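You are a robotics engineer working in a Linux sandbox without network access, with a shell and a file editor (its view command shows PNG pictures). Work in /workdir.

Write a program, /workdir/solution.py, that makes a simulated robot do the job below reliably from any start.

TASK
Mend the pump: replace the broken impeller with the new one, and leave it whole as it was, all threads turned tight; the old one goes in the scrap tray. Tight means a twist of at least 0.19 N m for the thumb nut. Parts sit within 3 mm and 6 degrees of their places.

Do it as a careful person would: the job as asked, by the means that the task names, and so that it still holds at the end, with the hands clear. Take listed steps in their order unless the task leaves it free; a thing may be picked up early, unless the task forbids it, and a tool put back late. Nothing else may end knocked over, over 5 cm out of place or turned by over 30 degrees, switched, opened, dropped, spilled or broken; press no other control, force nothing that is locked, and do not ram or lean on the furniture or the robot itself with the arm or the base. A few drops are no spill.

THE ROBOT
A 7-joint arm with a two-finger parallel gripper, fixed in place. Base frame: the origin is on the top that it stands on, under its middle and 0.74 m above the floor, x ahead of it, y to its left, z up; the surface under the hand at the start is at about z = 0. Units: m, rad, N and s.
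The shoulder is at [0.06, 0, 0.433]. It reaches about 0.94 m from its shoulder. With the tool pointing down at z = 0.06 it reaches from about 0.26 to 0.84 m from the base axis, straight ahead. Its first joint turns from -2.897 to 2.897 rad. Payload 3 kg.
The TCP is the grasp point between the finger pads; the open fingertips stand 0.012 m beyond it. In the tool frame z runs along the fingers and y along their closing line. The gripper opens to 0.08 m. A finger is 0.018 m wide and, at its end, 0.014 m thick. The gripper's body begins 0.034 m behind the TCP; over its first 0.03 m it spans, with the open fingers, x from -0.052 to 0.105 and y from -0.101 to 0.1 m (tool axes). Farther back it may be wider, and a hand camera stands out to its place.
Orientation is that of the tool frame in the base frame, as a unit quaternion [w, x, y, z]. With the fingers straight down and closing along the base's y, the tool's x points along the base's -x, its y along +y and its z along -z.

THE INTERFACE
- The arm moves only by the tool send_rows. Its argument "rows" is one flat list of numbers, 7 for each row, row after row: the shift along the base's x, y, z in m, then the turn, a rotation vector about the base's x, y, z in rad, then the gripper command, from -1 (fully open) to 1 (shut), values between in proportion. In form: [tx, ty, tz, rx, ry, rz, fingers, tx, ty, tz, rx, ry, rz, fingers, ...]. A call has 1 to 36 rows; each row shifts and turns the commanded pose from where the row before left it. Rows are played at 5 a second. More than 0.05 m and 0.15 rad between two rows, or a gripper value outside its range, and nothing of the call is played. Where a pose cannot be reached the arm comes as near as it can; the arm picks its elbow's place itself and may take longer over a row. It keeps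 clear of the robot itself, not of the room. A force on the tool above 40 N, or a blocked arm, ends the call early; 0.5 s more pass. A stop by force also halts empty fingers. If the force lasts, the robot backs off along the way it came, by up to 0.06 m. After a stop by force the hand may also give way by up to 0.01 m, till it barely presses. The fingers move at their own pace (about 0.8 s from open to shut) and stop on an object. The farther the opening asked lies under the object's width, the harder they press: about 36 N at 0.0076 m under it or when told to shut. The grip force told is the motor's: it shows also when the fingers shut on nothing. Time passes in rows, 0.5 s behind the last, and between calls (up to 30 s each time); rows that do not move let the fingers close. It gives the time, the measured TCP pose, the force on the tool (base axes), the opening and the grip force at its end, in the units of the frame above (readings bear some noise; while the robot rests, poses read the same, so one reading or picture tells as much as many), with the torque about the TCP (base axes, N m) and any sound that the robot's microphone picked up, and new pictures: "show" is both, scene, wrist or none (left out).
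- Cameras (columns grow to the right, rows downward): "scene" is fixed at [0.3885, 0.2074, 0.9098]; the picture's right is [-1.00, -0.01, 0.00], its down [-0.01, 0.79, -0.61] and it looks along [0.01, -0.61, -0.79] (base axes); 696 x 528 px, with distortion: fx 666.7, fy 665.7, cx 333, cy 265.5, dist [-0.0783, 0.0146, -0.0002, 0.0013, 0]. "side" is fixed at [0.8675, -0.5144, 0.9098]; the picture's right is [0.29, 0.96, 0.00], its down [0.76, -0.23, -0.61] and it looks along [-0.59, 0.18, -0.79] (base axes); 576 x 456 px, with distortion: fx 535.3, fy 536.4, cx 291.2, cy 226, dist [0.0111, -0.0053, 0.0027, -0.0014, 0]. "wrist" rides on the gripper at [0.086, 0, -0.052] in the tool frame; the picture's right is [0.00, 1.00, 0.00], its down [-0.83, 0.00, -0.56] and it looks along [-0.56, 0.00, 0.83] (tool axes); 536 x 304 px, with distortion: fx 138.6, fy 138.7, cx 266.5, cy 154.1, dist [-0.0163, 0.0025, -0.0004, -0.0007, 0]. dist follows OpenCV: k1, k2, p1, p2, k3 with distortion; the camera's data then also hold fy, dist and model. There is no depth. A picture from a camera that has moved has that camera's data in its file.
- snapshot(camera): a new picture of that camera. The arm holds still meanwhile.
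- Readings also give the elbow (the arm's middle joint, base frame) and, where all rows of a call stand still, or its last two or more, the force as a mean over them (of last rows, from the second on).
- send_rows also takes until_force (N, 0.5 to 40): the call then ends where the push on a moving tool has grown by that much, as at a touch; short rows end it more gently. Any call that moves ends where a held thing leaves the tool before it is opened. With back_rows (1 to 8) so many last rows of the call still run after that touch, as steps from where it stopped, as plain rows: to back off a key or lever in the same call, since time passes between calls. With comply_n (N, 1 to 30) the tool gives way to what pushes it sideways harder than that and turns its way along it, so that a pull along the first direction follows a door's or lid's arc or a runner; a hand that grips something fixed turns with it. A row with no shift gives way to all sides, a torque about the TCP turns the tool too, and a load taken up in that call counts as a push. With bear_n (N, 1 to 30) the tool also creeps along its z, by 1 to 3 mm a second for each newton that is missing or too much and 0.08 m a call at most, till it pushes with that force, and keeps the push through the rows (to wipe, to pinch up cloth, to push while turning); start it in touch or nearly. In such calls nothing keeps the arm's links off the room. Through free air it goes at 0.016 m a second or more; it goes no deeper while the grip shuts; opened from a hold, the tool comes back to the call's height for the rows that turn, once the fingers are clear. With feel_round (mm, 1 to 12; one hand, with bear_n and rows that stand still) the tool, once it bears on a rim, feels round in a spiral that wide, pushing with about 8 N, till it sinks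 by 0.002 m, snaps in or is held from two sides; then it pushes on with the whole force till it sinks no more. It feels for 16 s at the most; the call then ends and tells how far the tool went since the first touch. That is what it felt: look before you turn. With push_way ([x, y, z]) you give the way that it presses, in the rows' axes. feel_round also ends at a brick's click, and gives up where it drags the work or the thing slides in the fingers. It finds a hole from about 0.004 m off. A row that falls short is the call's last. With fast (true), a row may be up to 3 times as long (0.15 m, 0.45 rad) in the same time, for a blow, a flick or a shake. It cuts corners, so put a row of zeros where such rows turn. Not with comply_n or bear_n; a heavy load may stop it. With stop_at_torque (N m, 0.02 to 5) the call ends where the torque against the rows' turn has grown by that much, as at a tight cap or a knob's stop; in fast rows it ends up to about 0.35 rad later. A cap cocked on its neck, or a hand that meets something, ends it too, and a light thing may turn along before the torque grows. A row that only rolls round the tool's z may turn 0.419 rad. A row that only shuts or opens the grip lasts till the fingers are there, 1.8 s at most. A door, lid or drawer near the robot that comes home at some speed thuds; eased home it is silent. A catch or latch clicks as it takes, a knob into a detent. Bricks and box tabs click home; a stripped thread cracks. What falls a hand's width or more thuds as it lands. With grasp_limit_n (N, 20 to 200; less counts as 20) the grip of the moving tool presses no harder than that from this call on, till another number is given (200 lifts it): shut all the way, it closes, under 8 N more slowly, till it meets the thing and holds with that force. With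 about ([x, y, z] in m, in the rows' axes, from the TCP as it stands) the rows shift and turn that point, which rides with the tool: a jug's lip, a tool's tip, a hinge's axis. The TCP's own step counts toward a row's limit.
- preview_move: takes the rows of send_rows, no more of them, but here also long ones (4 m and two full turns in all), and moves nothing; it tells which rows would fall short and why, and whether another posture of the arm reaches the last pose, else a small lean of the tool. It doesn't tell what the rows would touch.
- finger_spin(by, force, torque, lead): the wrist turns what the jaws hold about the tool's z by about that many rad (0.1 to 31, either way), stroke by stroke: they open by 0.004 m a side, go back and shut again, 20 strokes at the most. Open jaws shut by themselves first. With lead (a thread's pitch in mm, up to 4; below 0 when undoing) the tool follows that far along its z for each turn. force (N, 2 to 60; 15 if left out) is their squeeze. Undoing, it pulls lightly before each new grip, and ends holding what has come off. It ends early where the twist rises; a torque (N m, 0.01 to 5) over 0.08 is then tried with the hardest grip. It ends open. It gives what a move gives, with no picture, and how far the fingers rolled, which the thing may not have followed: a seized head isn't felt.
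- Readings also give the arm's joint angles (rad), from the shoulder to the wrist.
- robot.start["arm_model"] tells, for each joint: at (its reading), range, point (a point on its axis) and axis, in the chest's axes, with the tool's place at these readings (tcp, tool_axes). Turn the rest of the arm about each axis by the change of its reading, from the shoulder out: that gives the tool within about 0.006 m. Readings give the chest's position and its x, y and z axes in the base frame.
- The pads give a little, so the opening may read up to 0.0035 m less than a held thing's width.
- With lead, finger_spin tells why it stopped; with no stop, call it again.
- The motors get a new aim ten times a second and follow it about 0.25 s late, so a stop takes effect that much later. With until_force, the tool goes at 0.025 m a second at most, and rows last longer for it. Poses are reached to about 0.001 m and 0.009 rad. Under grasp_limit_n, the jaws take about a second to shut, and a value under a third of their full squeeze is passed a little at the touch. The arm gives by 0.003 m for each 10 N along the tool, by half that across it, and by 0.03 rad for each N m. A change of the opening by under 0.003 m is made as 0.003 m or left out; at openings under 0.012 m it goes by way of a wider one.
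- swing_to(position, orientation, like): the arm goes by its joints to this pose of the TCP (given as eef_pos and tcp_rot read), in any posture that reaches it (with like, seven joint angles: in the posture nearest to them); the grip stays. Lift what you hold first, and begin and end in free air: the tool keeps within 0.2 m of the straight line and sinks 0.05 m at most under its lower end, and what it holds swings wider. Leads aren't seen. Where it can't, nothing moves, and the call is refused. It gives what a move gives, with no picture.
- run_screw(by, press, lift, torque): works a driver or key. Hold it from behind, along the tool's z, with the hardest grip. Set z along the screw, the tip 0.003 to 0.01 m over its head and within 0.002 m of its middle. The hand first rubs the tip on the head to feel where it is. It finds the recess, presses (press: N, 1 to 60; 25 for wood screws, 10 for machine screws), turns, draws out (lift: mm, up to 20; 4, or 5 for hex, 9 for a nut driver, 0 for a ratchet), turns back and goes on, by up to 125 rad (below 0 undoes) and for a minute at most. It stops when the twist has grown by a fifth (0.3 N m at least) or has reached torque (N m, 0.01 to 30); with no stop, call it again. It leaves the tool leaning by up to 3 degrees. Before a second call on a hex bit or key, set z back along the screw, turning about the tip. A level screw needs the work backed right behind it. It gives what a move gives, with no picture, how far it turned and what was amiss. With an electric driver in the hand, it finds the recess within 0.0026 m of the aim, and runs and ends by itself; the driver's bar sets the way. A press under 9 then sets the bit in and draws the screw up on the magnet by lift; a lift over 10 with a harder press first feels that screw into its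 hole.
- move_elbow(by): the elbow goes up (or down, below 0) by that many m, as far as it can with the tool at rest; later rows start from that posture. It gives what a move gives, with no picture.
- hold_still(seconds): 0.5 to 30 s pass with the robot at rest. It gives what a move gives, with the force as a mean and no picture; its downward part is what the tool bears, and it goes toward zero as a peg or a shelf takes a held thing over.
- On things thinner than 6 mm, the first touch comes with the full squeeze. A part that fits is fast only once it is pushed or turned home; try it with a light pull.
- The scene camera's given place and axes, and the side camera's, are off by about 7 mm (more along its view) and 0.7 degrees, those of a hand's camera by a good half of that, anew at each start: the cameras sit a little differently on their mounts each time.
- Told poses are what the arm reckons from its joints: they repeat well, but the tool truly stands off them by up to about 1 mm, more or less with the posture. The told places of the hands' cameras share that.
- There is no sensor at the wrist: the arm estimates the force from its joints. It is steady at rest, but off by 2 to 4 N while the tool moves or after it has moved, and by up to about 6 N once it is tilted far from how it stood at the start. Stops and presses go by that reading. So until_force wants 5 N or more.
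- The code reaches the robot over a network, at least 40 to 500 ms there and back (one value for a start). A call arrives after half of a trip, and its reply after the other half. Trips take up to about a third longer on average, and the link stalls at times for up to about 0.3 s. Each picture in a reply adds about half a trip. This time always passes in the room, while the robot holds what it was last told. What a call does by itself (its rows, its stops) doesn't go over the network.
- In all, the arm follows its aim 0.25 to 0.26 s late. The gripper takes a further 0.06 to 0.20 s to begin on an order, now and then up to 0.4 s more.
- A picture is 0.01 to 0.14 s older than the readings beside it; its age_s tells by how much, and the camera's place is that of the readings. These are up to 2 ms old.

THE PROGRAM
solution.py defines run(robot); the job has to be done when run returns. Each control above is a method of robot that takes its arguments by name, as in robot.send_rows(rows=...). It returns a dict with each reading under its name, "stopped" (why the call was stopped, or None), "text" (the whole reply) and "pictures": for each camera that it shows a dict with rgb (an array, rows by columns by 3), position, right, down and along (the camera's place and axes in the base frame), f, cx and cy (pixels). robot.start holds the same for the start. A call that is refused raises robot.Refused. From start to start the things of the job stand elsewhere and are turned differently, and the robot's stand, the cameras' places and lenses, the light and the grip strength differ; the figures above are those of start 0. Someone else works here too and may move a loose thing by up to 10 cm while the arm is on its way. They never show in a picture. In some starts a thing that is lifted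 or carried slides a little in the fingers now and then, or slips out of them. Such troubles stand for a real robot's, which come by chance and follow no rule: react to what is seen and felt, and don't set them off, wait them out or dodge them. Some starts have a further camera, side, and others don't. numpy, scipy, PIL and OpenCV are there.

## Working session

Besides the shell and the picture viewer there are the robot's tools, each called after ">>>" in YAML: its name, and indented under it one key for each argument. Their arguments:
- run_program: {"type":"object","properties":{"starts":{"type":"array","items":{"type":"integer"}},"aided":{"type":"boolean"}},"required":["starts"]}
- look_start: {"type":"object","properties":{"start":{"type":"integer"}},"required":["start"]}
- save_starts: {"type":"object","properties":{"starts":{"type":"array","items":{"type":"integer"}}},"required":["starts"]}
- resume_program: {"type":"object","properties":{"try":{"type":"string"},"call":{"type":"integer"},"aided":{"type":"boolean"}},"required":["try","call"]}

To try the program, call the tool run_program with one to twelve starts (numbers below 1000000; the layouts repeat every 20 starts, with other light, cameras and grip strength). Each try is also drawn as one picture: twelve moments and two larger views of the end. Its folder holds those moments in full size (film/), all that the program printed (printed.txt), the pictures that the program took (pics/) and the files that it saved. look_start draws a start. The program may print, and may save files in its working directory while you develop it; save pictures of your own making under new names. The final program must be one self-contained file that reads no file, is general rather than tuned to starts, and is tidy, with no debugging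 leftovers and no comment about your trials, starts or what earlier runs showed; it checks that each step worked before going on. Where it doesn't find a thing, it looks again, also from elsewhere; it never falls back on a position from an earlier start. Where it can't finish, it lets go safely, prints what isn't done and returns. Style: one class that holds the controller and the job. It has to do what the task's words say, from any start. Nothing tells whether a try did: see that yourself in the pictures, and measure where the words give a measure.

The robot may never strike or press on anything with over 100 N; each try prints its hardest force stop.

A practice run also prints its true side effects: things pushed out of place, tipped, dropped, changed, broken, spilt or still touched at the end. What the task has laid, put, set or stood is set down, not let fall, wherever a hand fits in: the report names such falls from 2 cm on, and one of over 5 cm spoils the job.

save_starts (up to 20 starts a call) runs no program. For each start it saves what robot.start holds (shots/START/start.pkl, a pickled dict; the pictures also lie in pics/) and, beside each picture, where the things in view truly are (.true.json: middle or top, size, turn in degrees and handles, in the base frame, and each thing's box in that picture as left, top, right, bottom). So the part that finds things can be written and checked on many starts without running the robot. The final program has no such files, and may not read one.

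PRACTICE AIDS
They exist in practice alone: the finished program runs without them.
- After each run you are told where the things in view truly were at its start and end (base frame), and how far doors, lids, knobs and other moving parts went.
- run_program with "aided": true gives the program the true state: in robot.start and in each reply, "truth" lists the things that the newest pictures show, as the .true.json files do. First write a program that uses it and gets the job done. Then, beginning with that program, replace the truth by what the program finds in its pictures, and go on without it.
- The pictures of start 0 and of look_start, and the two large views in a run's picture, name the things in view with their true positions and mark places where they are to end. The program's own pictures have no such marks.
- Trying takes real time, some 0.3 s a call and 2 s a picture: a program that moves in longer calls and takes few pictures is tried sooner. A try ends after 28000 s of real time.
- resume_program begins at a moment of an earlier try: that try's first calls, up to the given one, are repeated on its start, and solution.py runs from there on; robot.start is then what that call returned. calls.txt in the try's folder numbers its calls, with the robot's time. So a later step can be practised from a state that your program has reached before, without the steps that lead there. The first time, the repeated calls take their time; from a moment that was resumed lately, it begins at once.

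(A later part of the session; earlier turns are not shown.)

```bash
cd /workdir && cat build.sh && cat top.py
```

```text
cat top.py ctl.py > job.py
if [ "$1" = final ]; then cp job.py solution.py; else cat job.py dev.py > solution.py; fi
python -c "import ast;ast.parse(open('solution.py').read())"; wc -l solution.py
"""Mends the pump: thumb nuts and housing off, broken impeller to the scrap tray, new one in, all back on and tight.

Things are modelled as sets of convex prisms. They are found in the pictures by colour, measured by their edges, and
fitted by touch. A stance of the hand is (x, y, z, yaw, pitch), with the fingers pointing down at pitch 0.
"""
from contextlib import suppress
from itertools import product
from types import SimpleNamespace

import cv2
import numpy as np
from scipy.ndimage import maximum_filter
from scipy.spatial.transform import Rotation

PI = np.pi

# Materials: log brightness, log(R/G) and log(B/G) against the bench top, then how far each may stray.
TOP, WHITE, BLACK, WOOD, RED, BRASS, BLUE, ANY = range(8)
TONES = np.array([
    [[-0.2, 0.01, 0.00], [1.5, 0.08, 0.13]],
    [[0.30, 0.18, 0.11], [1.0, 0.07, 0.16]],
    [[-0.95, 0.16, 0.09], [0.7, 0.10, 0.19]],
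    [[-0.1, 0.36, -0.16], [1.5, 0.13, 0.17]],
    [[-0.3, 1.05, 0.03], [1.5, 0.40, 0.22]],
    [[-0.6, 0.35, -0.75], [1.0, 0.28, 0.42]],
    [[-0.5, -0.12, 0.48], [1.0, 0.20, 0.25]]], np.float32)


def placed(x=0.0, y=0.0, z=0.0, yaw=0.0, pitch=0.0, roll=0.0):
    """The 4 x 4 pose with this origin and these angles."""
    pose = np.eye(4)
    pose[:3, :3] = Rotation.from_euler("ZYX", [yaw, pitch, roll]).as_matrix()
    pose[:3, 3] = x, y, z
    return pose


def apply(pose, points):
    return np.asarray(points) @ pose[:3, :3].T + pose[:3, 3]


def heading(pose):
    return np.arctan2(pose[1, 0], pose[0, 0])


def wrapped(angle, period=2 * PI):
    return (angle + period / 2) % period - period / 2


def prism(foot, head, material, smooth=False):
    """A convex solid between two polygons, which run counter-clockwise as seen from its head."""
    return np.array([foot, head], float), material, smooth


def disc(radius, z0, z1, material, x=0.0):
    ring = [(x + radius * np.cos(a), radius * np.sin(a)) for a in np.arange(20) * PI / 10]
    return prism([(*p, z0) for p in ring], [(*p, z1) for p in ring], material, True)


def block(x0, x1, y0, y1, z0, z1, material=ANY):
    ring = [(x0, y0), (x1, y0), (x1, y1), (x0, y1)]
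    return prism([(*p, z0) for p in ring], [(*p, z1) for p in ring], material)


def moved(pose, solids):
    return [(apply(pose, rings), material, smooth) for rings, material, smooth in solids]


def corners(solids):
    return np.vstack([rings.reshape(-1, 3) for rings, _, _ in solids])


def skin(solids):
    """Points all along the solids' edges."""
    return np.vstack([np.linspace(rings, other, count).reshape(-1, 3) for rings, _, smooth in solids
                      for other, count in ((rings[::-1], 13), (np.roll(rings, 1, 1), 1 if smooth else 21))])


def faces(rings):
    """Outward normals and offsets of a prism's faces: its sides, then its foot and its head."""
    foot, head = rings
    along = np.roll(foot, -1, 0) - foot
    axis = np.cross(along[0], along[1])
    normals = np.vstack([np.cross(along, head - foot), -axis, axis])
    normals /= np.linalg.norm(normals, axis=1)[:, None]
    return normals, np.sum(normals * np.vstack([foot, foot[0], head[0]]), 1)


def cast(eye, targets, solids, shrink=0.0):
    """How far each ray from the eye gets (1 is at its target) and the material that it meets."""
    rays = targets - eye
    depth, met = np.full(len(rays), np.inf), np.full(len(rays), TOP)
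    for rings, material, _ in solids:
        normals, offsets = faces(rings)
        rate = rays @ normals.T + 1e-12
        t = (offsets - shrink - normals @ eye) / rate
        enter = np.where(rate < 0, t, 0).max(1)
        hit = (enter < np.where(rate > 0, t, np.inf).min(1)) & (enter < depth)
        depth[hit], met[hit] = enter[hit], material
    return depth, met


def outline(eye, solids, spacing):
    """Evenly spaced points on the edges that face the eye, and the edges' directions there."""
    starts, ends = [], []
    for rings, _, smooth in solids:
        normals, offsets = faces(rings)
        front = normals @ eye > offsets
        side, before = front[:-2], np.roll(front[:-2], 1)
        upright = side != before if smooth else side | before
        starts += [rings[0][side | front[-2]], rings[1][side | front[-1]], rings[0][upright]]
        ends += [np.roll(rings[0], -1, 0)[side | front[-2]], np.roll(rings[1], -1, 0)[side | front[-1]], rings[1][upright]]
    starts, steps = np.vstack(starts), np.vstack(ends) - np.vstack(starts)
    lengths = np.linalg.norm(steps, axis=1)
    run = np.cumsum(lengths)
    at = np.arange(spacing / 2, run[-1], spacing)
    edge = np.searchsorted(run, at)
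    ways = steps[edge] / lengths[edge, None]
    return starts[edge] + ways * (at - run[edge] + lengths[edge])[:, None], ways


def impeller(material, vanes):
    vane = [block(-0.0202, 0.0202, -0.0014, 0.0014, 0.002, 0.014, material)]
    hub = [disc(0.0204, 0, 0.002, material), disc(0.0076, 0.002, 0.025, material), disc(0.0031, 0.023, 0.0252, ANY)]
    return hub + [solid for yaw in vanes for solid in moved(placed(yaw=yaw), vane)]


def gripper(gap):
    """Fingers and body in the tool frame."""
    solids = [block(-0.034, 0.034, -0.104, 0.104, -0.11, -0.034)]
    tip = block(-0.0105, 0.0105, gap / 2 - 0.001, gap / 2 + 0.015, -0.008, 0.0125)
    root = block(-0.013, 0.013, gap / 2 + 0.002, gap / 2 + 0.03, -0.034, 0)
    finger = [tip, prism(root[0][0], tip[0][0], ANY)]
    return solids + finger + moved(placed(yaw=PI), finger)


# The things of the job. Each stands on its own z = 0; the pump's x runs through both studs.
STUD = 0.054
NUT = [disc(0.0086, 0, 0.034, BRASS), disc(0.0131, 0.034, 0.0483, BLACK)]
HOUSING = [disc(0.0293, 0, 0.035, WHITE), disc(0.0152, 0.035, 0.06, WHITE), disc(0.0119, 0.059, 0.0602, ANY),
           block(-STUD, STUD, -0.0088, 0.0088, 0, 0.0058, WHITE),
           disc(0.0121, 0, 0.006, WHITE, STUD), disc(0.0121, 0, 0.006, WHITE, -STUD),
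           *moved(placed(z=0.0182, roll=PI / 2), [disc(0.0109, 0.026, 0.0572, WHITE)])]
MOTOR = [block(-0.0894, 0.0894, -0.0594, 0.0594, 0, 0.013, WOOD), block(-0.033, 0.033, -0.027, 0.027, 0.013, 0.045),
         block(-0.021, 0.021, 0.027, 0.051, 0.018, 0.042, BLUE), disc(0.0322, 0.045, 0.06, BLACK),
         block(-0.065, 0.065, -0.0114, 0.0114, 0.054, 0.0598, BLACK)]
NEW_IMPELLER, OLD_IMPELLER = impeller(WHITE, (0, PI / 2)), impeller(WOOD, (0,))
PUMP = MOTOR + moved(placed(z=0.06), HOUSING) + moved(placed(STUD, 0, 0.066), NUT) + moved(placed(-STUD, 0, 0.066), NUT)
TRAY = [block(-0.0635, 0.0635, -0.049, 0.049, 0, 0.0245, RED)]
TRAY_WALLS = [block(-0.0635, 0.0635, -0.049, 0.049, 0, 0.004, RED)] + [
    solid for yaw in (0, PI) for solid in moved(placed(yaw=yaw), [block(0.058, 0.0635, -0.049, 0.049, 0, 0.0245, RED),
                                                                   block(-0.0635, 0.0635, 0.043, 0.049, 0, 0.0245, RED)])]
LEAFLET = moved(placed(y=-0.076, roll=-0.521), [block(-0.21, 0.21, -0.001, 0.001, 0, 0.303, WHITE)])


def make_view(picture, hand=(), mount=np.eye(4)):
    """A picture with its camera, how like each material its pixels are, and which of them the hand leaves open."""
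    rgb = picture["rgb"].astype(np.float32) + 8
    logs = cv2.GaussianBlur(np.log(rgb), (0, 0), 0.6)
    tone = np.dstack([logs.mean(2), logs[..., 0] - logs[..., 1], logs[..., 2] - logs[..., 1]])
    tone -= np.median(tone[(tone[..., 1] < 0) & (tone[..., 1] + tone[..., 2] < -0.26)], 0)
    likeness = np.array([1 / (1 + np.sum(((tone - middle) / width) ** 2, 2) ** 3) for middle, width in TONES])
    likeness /= likeness.sum(0) - np.minimum(likeness[WHITE], likeness[BLACK]) + 0.05
    camera = np.eye(4)
    camera[:3] = np.transpose([picture[key] for key in ("right", "down", "along", "position")])
    camera[:3, :3] = Rotation.from_matrix(camera[:3, :3]).as_matrix()
    view = dict(camera=camera @ mount, focal=np.array([picture["f"], picture.get("fy", picture["f"])]),
                middle=np.array([picture["cx"], picture["cy"]]), dist=np.array(picture.get("dist", np.zeros(5))),
                rgb=cv2.GaussianBlur(rgb, (0, 0), 0.6))
    view["open"] = np.isinf(trace(view, hand)[0]).astype(np.float32)
    return {**view, "likeness": likeness * view["open"]}


def trace(view, solids):
    """For each pixel, how far ahead of the camera it meets the solids, and their material there."""
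    height, width = view["rgb"].shape[:2]
    grid = (np.dstack(np.indices((height, width))[::-1])[::2, ::2] + 0.5 - view["middle"]) / view["focal"]
    rays = np.insert(cv2.undistortPoints(grid.reshape(-1, 1, 2), np.eye(3), view["dist"])[:, 0], 2, 1, 1)
    return [np.kron(each.reshape(grid.shape[:2]), np.ones((2, 2), int))[:height, :width]
            for each in cast(view["camera"][:3, 3], apply(view["camera"], rays), solids)]


def against(view, solids):
    """The view with these known solids counted as bare bench, so that only what is strange to them stands out."""
    depth, met = trace(view, solids)
    expected = met == np.arange(ANY)[:, None, None]
    likeness = view["likeness"] * np.where(expected, np.float32(0.2), np.float32(1))
    likeness[TOP] = np.sum(view["likeness"] * expected, 0)
    return {**view, "likeness": likeness * (met != ANY), "open": view["open"] * (met != ANY), "depth": np.float32(depth.clip(0, 9))}


def project(view, points):
    local = (points - view["camera"][:3, 3]) @ view["camera"][:3, :3]
    x, y = np.moveaxis(local[..., :2] / np.maximum(local[..., 2:], 1e-4), -1, 0)
    k1, k2, p1, p2, k3 = view["dist"]
    r2 = np.minimum(x * x + y * y, 1.3 * np.sum((view["middle"] / view["focal"]) ** 2))
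    radial = 1 + r2 * (k1 + r2 * (k2 + r2 * k3))
    u = x * radial + 2 * p1 * np.clip(x * y, -r2, r2) + p2 * (r2 + 2 * np.minimum(x * x, r2))
    v = y * radial + 2 * p2 * np.clip(x * y, -r2, r2) + p1 * (r2 + 2 * np.minimum(y * y, r2))
    return np.stack([u, v], -1) * view["focal"] + view["middle"]


def sample(image, pixels):
    """The image at a two-dimensional array of pixels; 0 outside it."""
    return cv2.remap(image, np.clip(pixels, -99, 9999).astype(np.float32), None, cv2.INTER_LINEAR)


def in_sight(view, points, solids):
    """Which points lie in the picture, clear of the hand and not behind these solids."""
    depth, _ = cast(view["camera"][:3, 3], points, solids, 1e-4)
    return (depth > 1) & (sample(view["open"], project(view, points)[None])[0] > 0.9)


def edges(view, solids, others, reach):
    """Visible edge points of the solids, their normals in the picture, where the picture has them, and how clearly."""
    eye = view["camera"][:3, 3]
    points, ways = outline(eye, solids, 1.5 * np.linalg.norm(corners(solids).mean(0) - eye) / view["focal"][0])
    seen = in_sight(view, points, [*solids, *others])
    points, ways = points[seen], ways[seen]
    pixels = project(view, points)
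    if not len(points):
        return points, pixels, pixels, np.zeros(0)
    normals = (project(view, points + 1e-4 * ways) - pixels)[:, ::-1] * (1, -1)
    normals /= np.linalg.norm(normals, axis=1)[:, None] + 1e-12
    steps = np.arange(-reach - 1, reach + 1.1, 0.25)
    lines = pixels[:, None] + normals[:, None] * steps[:, None]
    across, unhidden = sample(view["rgb"], lines), sample(view["open"], lines) > 0.9
    change = (across[:, 6:] - across[:, :-6]) / across.mean((1, 2))[:, None, None]
    slope = np.linalg.norm(change - 0.7 * change.mean(2, keepdims=True), axis=2) / 0.15
    before, here, after, steps = slope[:, :-2], slope[:, 1:-1], slope[:, 2:], steps[4:-4]
    clarity = np.minimum(here, 1) * (here >= np.maximum(before, after)) * unhidden[:, 8:] * unhidden[:, :-8]
    best = np.arange(len(points)), np.argmax(clarity * np.exp(-(steps / reach) ** 2), 1)
    between = (before - after)[best] / np.minimum((before - 2 * here + after)[best], -1e-6)
    return points, normals, pixels + normals * (steps[best[1]] + 0.125 * np.clip(between, -1, 1))[:, None], clarity[best]


def fit(views, solids, pose_of, spread, reaches=(3, 2, 1.5, 1.5), others=(), mount_of=lambda p: np.eye(4)):
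    """Lays the solids' edges on the pictures'. Gives the parameters, each held near 0 by its spread, and the share that fits."""
    p = np.zeros(len(spread))

    def remounted(q):
        return [{**view, "camera": view["camera"] @ mount_of(q)} for view in views]

    def misses(q):
        step = pose_of(q) @ np.linalg.inv(pose_of(p))
        return np.concatenate([np.sum((project(view, apply(step, points)) - seen) * normals, 1)
                               for view, (points, normals, seen, _) in zip(remounted(q), found)])

    for reach in reaches:
        found = [edges(view, moved(pose_of(p), solids), others, reach) for view in remounted(p)]
        clarity = np.concatenate([match[3] for match in found])
        if len(clarity) < 20:
            return p, 0.0
        miss = left = misses(p)
        slopes = np.transpose([misses(p + 0.01 * step) - miss for step in np.diag(spread)]) / 0.01
        for _ in range(5):
            weighted = slopes.T * clarity / (1 + (left / (0.3 * reach)) ** 2)
            change = -np.linalg.solve(weighted @ slopes + 3 * np.eye(len(p)), weighted @ miss + 3 * p / spread)
            left = miss + slopes @ change
        p = p + change * spread
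    return p, float(np.mean(clarity / (1 + (left / 0.7) ** 2)))


def extent(solids):
    return np.ptp(corners(solids), axis=0).max()


def match(views, solids, size, shifts=np.zeros((1, 3))):
    """How well the colours on both sides of the solids' edges agree with them, from 0 to 1, for each shift."""
    sums, counts, wanted = np.zeros((ANY, len(shifts))), np.zeros((ANY, len(shifts))), np.zeros(ANY)
    for view in views:
        eye = view["camera"][:3, 3]
        points, ways = outline(eye, solids, size / 14)
        across = np.cross(points - eye, ways)
        across *= size / (np.linalg.norm(across, axis=1)[:, None] + 1e-12)
        points = np.vstack([points + across * step for step in (-0.1, -0.04, 0.04, 0.1)])
        _, materials = cast(eye, points, solids)
        for material in set(materials) - {ANY}:
            pixels = project(view, points[materials == material] + shifts[:, None])
            sums[material] += sample(view["likeness"][material], pixels).sum(1)
            counts[material] += sample(view["open"], pixels).sum(1)
            wanted[material] += pixels.shape[1]
    shares = (sums + 0.02 * wanted[:, None] + 0.02) / (0.8 * counts + 0.22 * wanted[:, None] + 1)
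    weights = np.sqrt(wanted[1:]) + 1e-6
    return shares[TOP] ** 0.4 * np.exp(0.6 * weights @ np.log(shares[1:]) / weights.sum())


def sweep(views, solids, place, span, yaws):
    """The best colour match within span of a place and among these yaws, as (score, x, y, yaw)."""
    ticks = np.linspace(-span, span, 9)
    shifts = np.array([(x, y, 0) for x in ticks for y in ticks])
    found = []
    for yaw in yaws:
        scores = match(views, moved(placed(*place, 0, yaw), solids), extent(solids), shifts)
        found.append((scores.max(), *(place + shifts[scores.argmax(), :2]), yaw))
    return max(found)


def blobs(view, solids, material, others=(), count=5):
    """The places on the bench where a patch of this material and about this size has bare top round it."""
    cell = 0.004
    ticks = np.arange(-0.9, 0.9, cell)
    x, y = np.meshgrid(ticks, ticks)
    height = np.mean(corners([solid for solid in solids if solid[1] == material])[:, 2])
    pixels = project(view, np.dstack([x, y, np.full_like(x, height)]))
    inner, outer = int(0.5 * extent(solids) / cell) | 1, int(1.3 * extent(solids) / cell + 6) | 1
    patch, top = (sample(view["likeness"][m], pixels) for m in (material, TOP))
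    score = cv2.blur(patch, (inner, inner)) * cv2.blur(top, (outer, outer)) ** 2 * (np.abs(np.hypot(x, y) - 0.52) < 0.38)
    peaks = np.argwhere((score == cv2.dilate(score, np.ones((2 * inner + 1,) * 2))) & (score > 0.03))
    places = ticks[peaks[np.argsort(-score[tuple(peaks.T)]), ::-1]]
    return places[in_sight(view, np.insert(places, 2, height, 1), others)][:count] if len(places) else []


def settle(views, solids, period, places, others=(), keep=5):
    """Looks for the solids, standing on the bench near each place. Gives (score, pose) for the likeliest, best first."""
    size, found = extent(solids), []
    yaws = np.arange(0, period - 1e-6, PI / 12) if period else np.zeros(1)
    for _, x, y, yaw in sorted((sweep(views, solids, place, 0.3 * size, yaws) for place in places), reverse=True)[:keep]:
        _, x, y, yaw = sweep(views, solids, np.array((x, y)), 0.12 * size, yaw + PI / 36 * np.arange(-3, 4) if period else yaws)
        wide = min(round(0.04 * size * views[0]["focal"][0] / np.linalg.norm(views[0]["camera"][:3, 3] - (x, y, 0))), 6)
        fits = []
        for turn in yaws if period < PI else [0.0]:
            def pose_of(p):
                return placed(x + p[0], y + p[1], 0, yaw + turn + p[2] * bool(period))
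            p, share = fit(views, solids, pose_of, (size / 10, size / 10, 0.1), (max(3, 2 * wide), max(2, wide), 2, 1.5, 1.5), others)
            fits.append((share, pose_of(p)))
        share, pose = max(fits, key=lambda entry: entry[0])
        found.append((share * match(views, moved(pose, solids), size)[0], pose))
    return sorted(found, key=lambda entry: -entry[0])


def clumps(views, solids, material, middle, span):
    """(score, place) for the spots in space near middle where all views agree on a patch of this material and size."""
    cell = 0.005
    ticks = np.arange(-span, span, cell)
    grid = np.stack(np.meshgrid(middle[0] + ticks, middle[1] + ticks, np.arange(0.012, 0.115, 0.012)), -1)
    inner, outer = int(0.4 * extent(solids) / cell) | 1, int(1.3 * extent(solids) / cell + 4) | 1
    votes, count = np.log(0.05), 1
    for view in views:
        pixels = project(view, grid).reshape(len(grid), -1, 2)
        images = view["likeness"][material], view["likeness"][TOP], view["open"], view["depth"]
        patch, top, unhidden, depth = (sample(image, pixels).reshape(grid.shape[:3]) for image in images)
        seen = unhidden * (depth > (grid - view["camera"][:3, 3]) @ view["camera"][:3, 2])
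        bare = (cv2.blur(top, (outer, outer)) + 0.01) / (cv2.blur(unhidden, (outer, outer)) + 0.02)
        votes, count = votes + seen * np.log(cv2.blur(patch, (inner, inner)) * bare + 0.02), count + seen
    score = np.exp(votes / count) * (count > 2.5)
    peaks = (score == maximum_filter(score, (2 * inner + 3, 2 * inner + 3, 7))) & (score > 0.06)
    return sorted(zip(score[peaks], grid[peaks]), key=lambda entry: -entry[0])


def refine(views, solids, period, pose, others):
    """Fits the solids freely, from about this pose. Gives (score, pose); sinking into the bench spoils the score."""
    size, middle = extent(solids), corners(solids)[:, 2].mean()

    def pose_of(p):
        return pose @ placed(p[0], p[1], p[2] + middle, p[3] * bool(period), p[4], p[5]) @ placed(z=-middle)

    p, share = fit(views, solids, pose_of, (size / 10,) * 3 + (0.15,) * 3, (5, 4, 3, 2, 2, 1.5, 1.5), others)
    solids = moved(pose_of(p), solids)
    return share * match(views, solids, size)[0] / (1 + (min(corners(solids)[:, 2].min(), 0) / 0.006) ** 4), pose_of(p)


def tumbled(views, solids, material, period, place, others):
    """Looks for the solids lying any way round, with their patch of this material near a place. Gives (score, pose)."""
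    size, found = extent(solids), []
    centre = placed(*-corners([solid for solid in solids if solid[1] == material]).mean(0))
    cube = np.indices((5, 5, 5)).reshape(3, -1).T - 2

    def shifted(pose, step):
        there = moved(pose @ centre, solids)
        shifts = cube * step + (0, 0, max(-corners(there)[:, 2].min() + step, 0))
        scores = match(views, there, size, shifts)
        return scores.max(), placed(*shifts[scores.argmax()]) @ pose

    for tilt in np.arange(7) * PI / 6:
        ways = np.linspace(0, 2 * PI, max(round(12 * np.sin(tilt)), 1), endpoint=False)
        spins = np.arange(0, max(period - 0.01, 0.01), PI / 6)
        tries = [shifted(placed(*place, way, tilt) @ placed(yaw=spin), size / 12) for way in ways for spin in spins]
        for _, pose in sorted(tries, key=lambda entry: -entry[0])[:2]:
            for angle in (0.26, 0.26, 0.13):
                turns = [np.zeros(3), *np.eye(3) * angle, *np.eye(3) * -angle]
                pose = max((shifted(pose @ placed(0, 0, 0, *turn), size * angle / 8) for turn in turns), key=lambda entry: entry[0])[1]
            found.append(refine(views, solids, period, pose @ centre, others))
    return max(found, key=lambda entry: entry[0])
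```

```bash
cd /workdir && sed -n 1,430p ctl.py
```

```text
# The arm and the room that it needs.
SHOULDER = np.array([0.06, 0.0, 0.433])
UPPER_ARM, FOREARM, GIRTH = 0.327, 0.393, 0.06
ROBOT = [block(-0.21, 0.14, -0.13, 0.22, 0, 0.1), disc(0.085, 0.1, 0.5, ANY, SHOULDER[0])]
BODY = [(-0.023, 0.023, -0.102, 0.102, -0.06, -0.034), (-0.032, 0.032, -0.102, 0.102, -0.11, -0.06),
        (-0.052, -0.023, -0.019, 0.019, -0.09, -0.043), (0.066, 0.105, -0.018, 0.018, -0.09, -0.047),
        (0.032, 0.066, -0.018, 0.018, -0.105, -0.07), (-0.07, 0.07, -0.07, 0.07, -0.2, -0.11)]
HIGH = 0.34
ROLL_RANGE = np.radians([80, 370])
PITCHES = np.radians(np.arange(-45, 71, 5))
STROKE = np.ptp(ROLL_RANGE) - 0.15
SHUT = 0.0
LEAD = 0.001
TIGHT = 0.3
PATIENCE = 12


def up(height):
    return np.array([0, 0, height, 0, 0])


def bearing(place):
    return np.arctan2(place[1] - SHOULDER[1], place[0] - SHOULDER[0])


def radius(place):
    return np.hypot(place[..., 0] - SHOULDER[0], place[..., 1] - SHOULDER[1])


def outward(place):
    return placed(yaw=bearing(place))[:3, 0]


def flat_arm(out, rise):
    """(slack, forearm's slope) of the arm when it lies in one plane with the hand.

    The TCP is so far from the shoulder across the fingers and back along them. Below a slack of 0 a joint nears its stop.
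    """
    out, rise = out - 0.088, rise + 0.207
    span = np.hypot(out, rise)
    slope = np.arctan2(rise, out) - np.arccos(np.clip((span ** 2 + FOREARM ** 2 - UPPER_ARM ** 2) / (2 * span * FOREARM), -1, 1))
    return np.minimum(np.minimum(span - 0.228, 0.7 - span), 0.3 * (slope + 1.78)), slope


def lean(place):
    """The least lean, to or from the base, that the hand needs where it works very near to the base or very far from it."""
    angles = np.r_[0:0.7:0.005, 0:-0.4:-0.005]
    line = complex(radius(place), place[2] - SHOULDER[2]) * np.exp(1j * angles)
    angle = angles[np.argmax(np.minimum(flat_arm(line.real, line.imag)[0], 0))]
    return placed(yaw=bearing(place), pitch=angle) @ placed(yaw=-bearing(place))


def arm_at(pose):
    """Whether the arm holds the tool like this with ease, and points along both flanks of its forearm."""
    along, line = pose[:3, 2], pose[:3, 3] - SHOULDER
    flank = np.cross(along, line) / np.linalg.norm(np.cross(along, line))
    out = np.cross(flank, along)
    slack, slope = flat_arm(line @ out, -line @ along)
    wrist, way = pose[:3, 3] - 0.207 * along - 0.088 * out, np.sin(slope) * along - np.cos(slope) * out
    points = [wrist + length * way + side * flank for length in (0, 0.1, 0.2) for side in (-0.07, 0.07)]
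    return slack > -0.002 and abs(flank[2]) < 0.5 and out @ outward(pose[:3, 3]) > 0, points


def tool_pose(stance):
    return placed(*stance[:3]) @ lean(stance) @ placed(yaw=stance[3], roll=PI) @ placed(pitch=stance[4])


def stance_of(pose):
    yaw = np.arctan2(pose[0, 1], -pose[1, 1])
    return np.array([*pose[:3, 3], yaw, np.arctan2(pose[:2, 2] @ (np.cos(yaw), np.sin(yaw)), -pose[2, 2])])


def within_roll(stance):
    """A list of this stance, with its yaw in the wrist's range; empty where it has no such yaw."""
    low, high = bearing(stance) + ROLL_RANGE
    yaw = low + (stance[3] - low) % (2 * PI)
    return [np.array([*stance[:3], yaw, stance[4]])] if yaw <= high else []


def back(stance, length):
    """The stance so far back along the fingers."""
    return stance - np.r_[tool_pose(stance)[:3, 2], 0, 0] * length


def between(start, end, step):
    """Stances from start, which is left out, to end, at most step and 0.12 rad apart."""
    count = max(np.linalg.norm((end - start)[:3]) / step, np.linalg.norm((end - start)[3:]) / 0.12, 1)
    return list(np.linspace(start, end, int(np.ceil(count)) + 1)[1:])


def step_between(start, end):
    """The shift and the turn that lead from one pose to another."""
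    return np.r_[(end - start)[:3, 3], Rotation.from_matrix(end[:3, :3] @ start[:3, :3].T).as_rotvec()]


def hand_points(gap):
    """Points that fill the hand and its cameras, in the tool frame."""
    boxes = list(BODY)
    for side in (-1, 1):
        boxes += [(-0.009, 0.009, side * gap / 2, side * (gap / 2 + 0.014), -0.008, 0.012),
                  (-0.012, 0.012, side * gap / 2, side * (gap / 2 + 0.026), -0.034, -0.018)]
    grids = [np.meshgrid(*(np.linspace(a, b, int(abs(b - a) / 0.016) + 2) for a, b in np.reshape(box, (3, 2)))) for box in boxes]
    return np.vstack([np.reshape(grid, (3, -1)).T for grid in grids])


def reachable(stance):
    return all(arm_at(tool_pose(each))[0] for each in (stance, back(stance, 0.05), back(stance, 0.05) + up(0.05)))


def distance(points, solids):
    """How far each point is from the nearest solid, at least; below 0 inside one."""
    return np.min([(points @ normals.T - offsets).max(-1) for normals, offsets in (faces(solid[0]) for solid in solids)], 0)


def landing(part, in_hand):
    """(tilt, pitch) of the most upright way in which a part, held like this, can be set on the bench."""
    outer, hand = apply(in_hand, corners(part.solids)), hand_points(0)
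    options = [(PI, 0.0)]
    for pitch in (*PITCHES, np.clip(np.arctan2(in_hand[0, 2], -in_hand[2, 2]), PITCHES[0], PITCHES[-1])):
        down = np.array([-np.sin(pitch), 0, np.cos(pitch)])
        if (outer @ down).max() - (hand @ down).max() > 0.003:
            options.append((np.arccos(np.clip(-in_hand[:3, 2] @ down, -1, 1)), pitch))
    return min(options, key=lambda option: option[0] + 0.2 * abs(option[1]))


def pinches(part):
    """(stance, width, square) for the ways to close the pads on a part; square ones leave it lying as it does."""
    surface, bulk, body = skin(part.solids), skin(part.bulk), [block(*box) for box in BODY]
    axis, length = part.pose[:3, 2], corners(part.solids)[:, 2].max()
    yaws = np.arctan2(axis[1], axis[0]) + np.arange(12) * PI / 6
    for yaw, pitch, height, depth in product(yaws, PITCHES, np.arange(0.002, length, 0.005), (0, 0.006)):
        for stance in within_roll(back(np.array([*apply(part.pose, (0, 0, height)), yaw, pitch]), depth)):
            in_hand = np.linalg.inv(tool_pose(stance)) @ part.pose
            (x, y, z), outer = apply(in_hand, surface).T, apply(in_hand, bulk)
            on_pads, swept = y[(abs(x) < 0.005) & (abs(z - 0.002) < 0.0065)], outer[(abs(outer[:, 0]) < 0.012) & (outer[:, 2] < 0.0135), 1]
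            if len(on_pads) and np.ptp(on_pads) > 0.012 and distance(outer[outer[:, 2] < -0.03], body).min(initial=1) > 0.003:
                width = 2 * abs(swept).max()
                if width < 0.066:
                    yield stance, width - 0.001, width < np.ptp(on_pads) + 0.004 and not 0.2 < abs(in_hand[1, 2]) < 0.98


def turns_up(nut):
    return (nut.pose[2, 3] - nut.seat[2, 3]) / LEAD


def thing(name, solids, material, period, enough, bulk=(), **traits):
    """period: the turn after which it looks the same (0: any); enough: the score from which it counts as seen."""
    return SimpleNamespace(name=name, solids=solids, material=material, period=period, enough=enough, bulk=list(bulk) or solids,
                           pose=None, lost_at=None, fitted=False, fallen=False, **traits)


class PumpMender:
    """The controller and the job. A RuntimeError is a mishap, after which the step is tried anew."""

    def __init__(self, robot):
        self.robot = robot
        self.reading = robot.start
        self.opening, self.fell_short = 0.08, False
        self.mounts = {camera: np.eye(4) for camera in robot.start["pictures"]}
        self.held, self.in_hand, self.width = None, None, None
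        self.chance = np.random.default_rng(0)
        pins = [disc(0.003, 0.06, 0.082, ANY, x) for x in (-STUD, 0, STUD)]
        self.pump = thing("pump", PUMP, WOOD, 2 * PI, 0.22, MOTOR + pins)
        self.tray = thing("scrap tray", TRAY, RED, PI, 0.3, TRAY_WALLS)
        side = np.array([(-0.21, -0.076, 0), (-0.21, 0.12, 0), (-0.21, 0.08, 0.264), (-0.21, 0.074, 0.264)])
        self.leaflet = thing("leaflet", LEAFLET, WHITE, 2 * PI, 0.15, [prism(side, side + (0.42, 0, 0), ANY)])
        # grip: the TCP's height over the part's foot; seat: its place on the pump; rest and mouth: the heights of its
        # foot where it comes to rest when it is slid on, and where it is clear of what it slides onto.
        self.nuts = [thing("thumb nut", NUT, BRASS, 0, 0.3, grip=0.048, width=0.025, seat=placed(x, 0, 0.066), rest=0.072, mouth=0.078)
                     for x in (STUD, -STUD)]
        self.housing = thing("housing", HOUSING, WHITE, 2 * PI, 0.3, grip=0.0325, width=0.058, seat=placed(z=0.06), rest=0.06, mouth=0.09)
        on_shaft = dict(bulk=[disc(0.0204, 0, 0.014, ANY), disc(0.0076, 0.014, 0.025, ANY)],
                        grip=0.0285, width=0.014, seat=placed(z=0.064), rest=0.064, mouth=0.082)
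        self.old = thing("broken impeller", OLD_IMPELLER, WOOD, PI, 0.25, **on_shaft)
        self.new = thing("new impeller", NEW_IMPELLER, WHITE, PI / 2, 0.33, **on_shaft)
        self.things = [self.pump, self.tray, self.leaflet, *self.nuts, self.housing, self.old, self.new]

    # Moving

    @property
    def tool(self):
        pose = placed(*self.reading["eef_pos"])
        pose[:3, :3] = Rotation.from_quat(np.roll(self.reading["tcp_rot"], -1)).as_matrix()
        return pose

    @property
    def stance(self):
        """The measured stance; the wrist's joints tell which full turn its yaw is in."""
        place, (twist, bend, roll) = self.tool[:3, 3], self.reading["joint angles"][4:]
        stance = stance_of(lean(place).T @ self.tool)
        rough = bearing(place) + PI - roll - 0.5 * twist * np.cos(bend)
        return np.array([*place, rough + wrapped(stance[3] - rough), stance[4]])

    @property
    def twist(self):
        """How far the upper arm or the forearm has strayed from its middle, as they do when the hand rolls or leans."""
        return np.abs(self.reading["joint angles"])[[2, 4]].max()

    def rows(self, steps):
        return [float(value) for step in steps for value in (*step, 1 - self.opening / 0.04)]

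    def send(self, steps, **options):
        """Plays steps of shift and turn with the present opening. Tells whether it touched; any other stop is a mishap."""
        self.reading = self.robot.send_rows(rows=self.rows(steps), **options)
        stopped = self.reading["stopped"]
        if self.held and (self.reading["finger_gap"] < self.width - 0.007 or "left the tool" in str(stopped)):
            part, self.held = self.held, None
            part.pose, part.fallen = self.tool @ self.in_hand, True
            self.opening = min(self.width + 0.016, 0.08)
            self.lose(part, "slipped out of the fingers")
        if stopped and (not options or "blocked" in stopped):
            raise RuntimeError(f"the arm was {stopped}")
        return bool(stopped)

    def grip(self, opening):
        self.opening = min(opening, 0.08)
        self.send([np.zeros(6)])

    def roll(self, angle):
        count = int(abs(angle) / 0.41) + 1
        self.send([(0, 0, 0, 0, 0, angle / count)] * count)

    def move(self, *stances, step=0.035, **options):
        """Goes straight from stance to stance, and tells whether it touched."""
        ends = [self.stance, *stances]
        poses = [tool_pose(stance) for start, end in zip(ends, ends[1:]) for stance in between(start, end, step)]
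        while poses:
            steps, last = [], self.tool
            while poses and len(steps) < 30:
                whole, last = step_between(last, poses[0]), poses.pop(0)
                parts = int(np.linalg.norm(whole[3:]) / 0.145) + 1
                steps += [whole / parts] * parts
            if self.send(steps, **options):
                return True
            if "out of reach" in self.reading["text"] and np.any(abs(step_between(self.tool, last)) > np.repeat((0.01, 0.1), 3)):
                self.fell_short = True
                raise RuntimeError("the arm does not reach that far")
        return False

    def rise(self, height):
        if self.stance[2] < height - 0.005:
            self.move(self.stance + up(height - self.stance[2]), step=0.02)

    def lower(self, stance):
        """Feels its way down to a stance, and tells how far above it the hand has come to bear on something."""
        for _ in range(4):
            before = self.stance[2]
            if self.move(stance, step=0.003, until_force=6):
                if before - self.stance[2] < 0.003:
                    break
            elif self.stance[2] > stance[2] + 0.003:
                self.reading = self.robot.move_elbow(by=0.3)
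            else:
                break
        return self.stance[2] - stance[2]

    def swing_up(self):
        """Swings the arm into its usual posture, with the hand upright and high above where it is."""
        way = bearing(self.stance)
        yaw = np.clip(self.stance[3], *way + ROLL_RANGE)
        pose = tool_pose(np.array([*self.stance[:2], HIGH, yaw, 0]))
        turn = np.roll(Rotation.from_matrix(pose[:3, :3]).as_quat(), 1)
        with suppress(self.robot.Refused):
            self.reading = self.robot.swing_to(position=pose[:3, 3].tolist(), orientation=turn.tolist(),
                                               like=np.array([way, 0, 0, 2.4, 0, 0.8, way + PI - yaw]).tolist())

    def untwist(self):
        if self.twist > 0.9 and self.stance[2] > HIGH - 0.02:
            self.swing_up()
        elif self.twist > 0.9:
            self.reading = self.robot.move_elbow(by=0.3)

    def around(self, *but):
        """The solids of all things whose place is known, except these and what is in the hand."""
        known = [each for each in self.things if each.pose is not None and not any(each is one for one in (*but, self.held))]
        return ROBOT + [solid for each in known for solid in moved(each.pose, each.bulk)]

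    def clearance(self, stances, *but):
        """The least room round the forearm, the hand and what it holds in these stances; room over the bench counts threefold."""
        hand, poses = hand_points(self.width if self.held else self.opening), [tool_pose(stance) for stance in stances]
        points, forearm = np.vstack([apply(pose, hand) for pose in poses]), np.vstack([arm_at(pose)[1] for pose in poses])
        over_bench, others = 3 * min(points[:, 2].min(), forearm[:, 2].min() - GIRTH), self.around(*but)
        if self.held:
            points = np.vstack([points, *(apply(pose @ self.in_hand, corners(self.held.solids)) for pose in poses)])
        return min(distance(points, others).min(), distance(forearm, others).min() - GIRTH, over_bench)

    def way_up(self, stance):
        """The stances that lead from this one up to where there is room for it, and to an upright hand."""
        for height in np.arange(0, 0.2, 0.015):
            leaning, upright = stance + up(height), stance * (1, 1, 1, 1, 0) + up(height)
            if self.clearance([leaning, *between(leaning, upright, 0.015)]) > 0.012:
                break
        return [leaning, upright]

    def travel(self, goal):
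        """Goes to a stance with the hand upright: up no higher than it takes to pass clear of everything, across, and down."""
        step = 0.02 if self.held else 0.035
        if abs(self.stance[4]) > 0.15:
            self.move(*self.way_up(self.stance), step=step)
        self.untwist()
        end, *way_in = [*self.way_up(goal)[::-1], goal] if abs(goal[4]) > 0.15 else [goal]
        start = self.stance
        lowest = max(start[2], end[2], HIGH * (self.twist > 1.4))
        for height in np.arange(lowest, max(lowest, HIGH) + 0.02, 0.015):
            first, last = (stance + up(height - stance[2]) for stance in (start, end))
            if self.clearance([first, *between(first, last, 0.015)]) > 0.012:
                break
        bends = [bend for bend, below in ((first, start), (last, end)) if bend[2] > below[2]]
        while bends and height > HIGH - 0.01:
            self.move(bends.pop(0), step=step)
            self.untwist()
        self.move(*bends, end, step=step)
        self.untwist()
        self.move(*way_in, step=step)

    @staticmethod
    def stances(pose, in_hand, period):
        """All stances within the wrist's range that put a part, held like this, at this pose or one that looks the same."""
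        turns = np.arange(0, 2 * PI - 1e-6, period or PI / 12)
        return [stance for turn in turns for stance in within_roll(stance_of(pose @ placed(yaw=turn) @ np.linalg.inv(in_hand)))]

    def ranked(self, stances, *but):
        """Those of these stances that leave room for the hand, the roomiest that need the least turning first."""
        rooms = [self.clearance([stance, stance + up(0.03)], *but) for stance in stances]
        turns = [abs(stance[3] - self.stance[3]) + 2 * abs(stance[3] - bearing(stance) - ROLL_RANGE.mean()) for stance in stances]
        return [stances[i] for i in np.argsort(0.0003 * np.array(turns) - np.minimum(rooms, 0.025)) if rooms[i] > 0.002]

    def roomiest(self, stances, *but):
        for stance in self.ranked(stances, *but):
            return stance
        raise RuntimeError("there is no room for the hand")

    # Seeing

    def look(self, camera="wrist"):
        picture = self.robot.snapshot(camera=camera)["pictures"][camera]
        hand = moved(self.tool, gripper(self.reading["finger_gap"]))
        return make_view(picture, hand, self.mounts[camera])

    @staticmethod
    def lose(wanted, why):
        """Notes that a thing will have to be looked for."""
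        wanted.lost_at, wanted.pose, wanted.fitted = wanted.pose[:3, 3], None, False
        raise RuntimeError(f"the {wanted.name} {why}")

    def spot(self, wanted, view, places=None):
        """(score, pose) for the likeliest places of a thing that stands on the bench in this view."""
        others = self.around(wanted) if self.pump.pose is not None and wanted is not self.pump else ROBOT
        places = blobs(view, wanted.solids, wanted.material, others) if places is None else places
        return [entry for entry in settle([view], wanted.solids, wanted.period, places, others) if entry[0] >= wanted.enough]

    def recheck(self, wanted):
        """Measures a thing on the bench anew with the hand camera; tells whether it is still about where it was."""
        found = self.spot(wanted, self.look(), [wanted.pose[:2, 3]])
        if found:
            wanted.pose = found[0][1]
        return bool(found)

    def confirm(self, part):
        """Checks with the hand camera that a part stands upright where it is thought to be."""
        others = self.around(part)
        view = against(self.look(), others)
        score, pose = max((refine([view], part.solids, part.period, part.pose @ placed(yaw=turn), others)
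                           for turn in (np.arange(0, part.period, PI / 8) if 0 < part.period <= PI else [0])), key=lambda entry: entry[0])
        if score < 0.25 or np.linalg.norm((pose - part.pose)[:3, 3]) > 0.005 or pose[2, 2] < 0.98:
            self.lose(part, "is not where it should be")

    def lookouts(self):
        """Moves the hand from one high point of view to the next, beginning where it is."""
        yield
        middle = self.stance if self.pump.pose is None else self.pump.pose[:3, 3]
        for swing, reach, roll in ((0, 0.45, 4.0), (0.55, 0.42, 2.3), (-0.55, 0.42, 5.5), (0, 0.62, 3.1), (0, 0.33, 6.2), (1.1, 0.42, 3.1), (-1.1, 0.42, 3.1)):
            angle = np.clip(bearing(middle) + swing, -2.4, 2.4)
            self.travel(np.array([*SHOULDER[:2] + reach * np.array([np.cos(angle), np.sin(angle)]), HIGH, angle + roll, 0]))
            yield

    def search(self, wanted, wrong=()):
        """Finds a standing thing with any camera, from elsewhere too if need be, leaving out places that have proved wrong."""
        wanted.pose = None
        for _ in self.lookouts():
            found = [entry for camera in self.mounts for entry in self.spot(wanted, self.look(camera))
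                     if all(np.linalg.norm(entry[1][:2, 3] - place) > 0.02 for place in wrong)]
            if found:
                wanted.pose = max(found, key=lambda entry: entry[0])[1]
                return
        raise LookupError(f"the {wanted.name} is nowhere to be seen")

    def approach(self, wanted, stance_for):
        """Brings the hand to stance_for() at a standing thing, which the hand camera must then confirm."""
        wrong = []
        for _ in range(6):
            if wanted.pose is None:
                self.search(wanted, wrong[1:])
            self.travel(stance_for())
            if self.recheck(wanted):
                return
            wrong.append(wanted.pose[:2, 3])
            wanted.pose = None
        raise RuntimeError(f"the {wanted.name} is not where it seemed to be")

    def circle(self, place, height, others):
        """Three close views of a place from all round."""
        views, first = [], self.chance.uniform(1.5, 2.1)
        place = place - outward(place) * max(radius(place) - 0.75, 0)
        for roll in first + np.arange(3) * 2 * PI / 3:
            stance = np.array([*place[:2], place[2] + height, bearing(place) + roll, 0])
            while stance[2] < HIGH and self.clearance([stance]) < 0.012:
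                stance[2] += 0.01
            self.travel(stance)
            views.append(against(self.look(), others))
        return views

    def examine(self, part, place, views):
        """Looks closely for a part near a place, however it lies, and tells whether it is there. Adds to the views."""
        others, self.opening = self.around(part), 0.08
        for _ in range(2):
            views += self.circle(place, min(0.04 + extent(part.solids) / 2, 0.09), others)
            spots = clumps(views[-3:], part.solids, part.material, place, 0.06)
            if not spots or spots[0][0] < 0.1:
                break
            shift, place = np.linalg.norm(spots[0][1] - place), spots[0][1]
            if shift > 0.03:
                continue
            score, pose = tumbled(views[-3:], part.solids, part.material, part.period, place, others)
            if score > 0.2:
                self.note(part, pose)
                return True
        self.rise(0.2)
        return False
```

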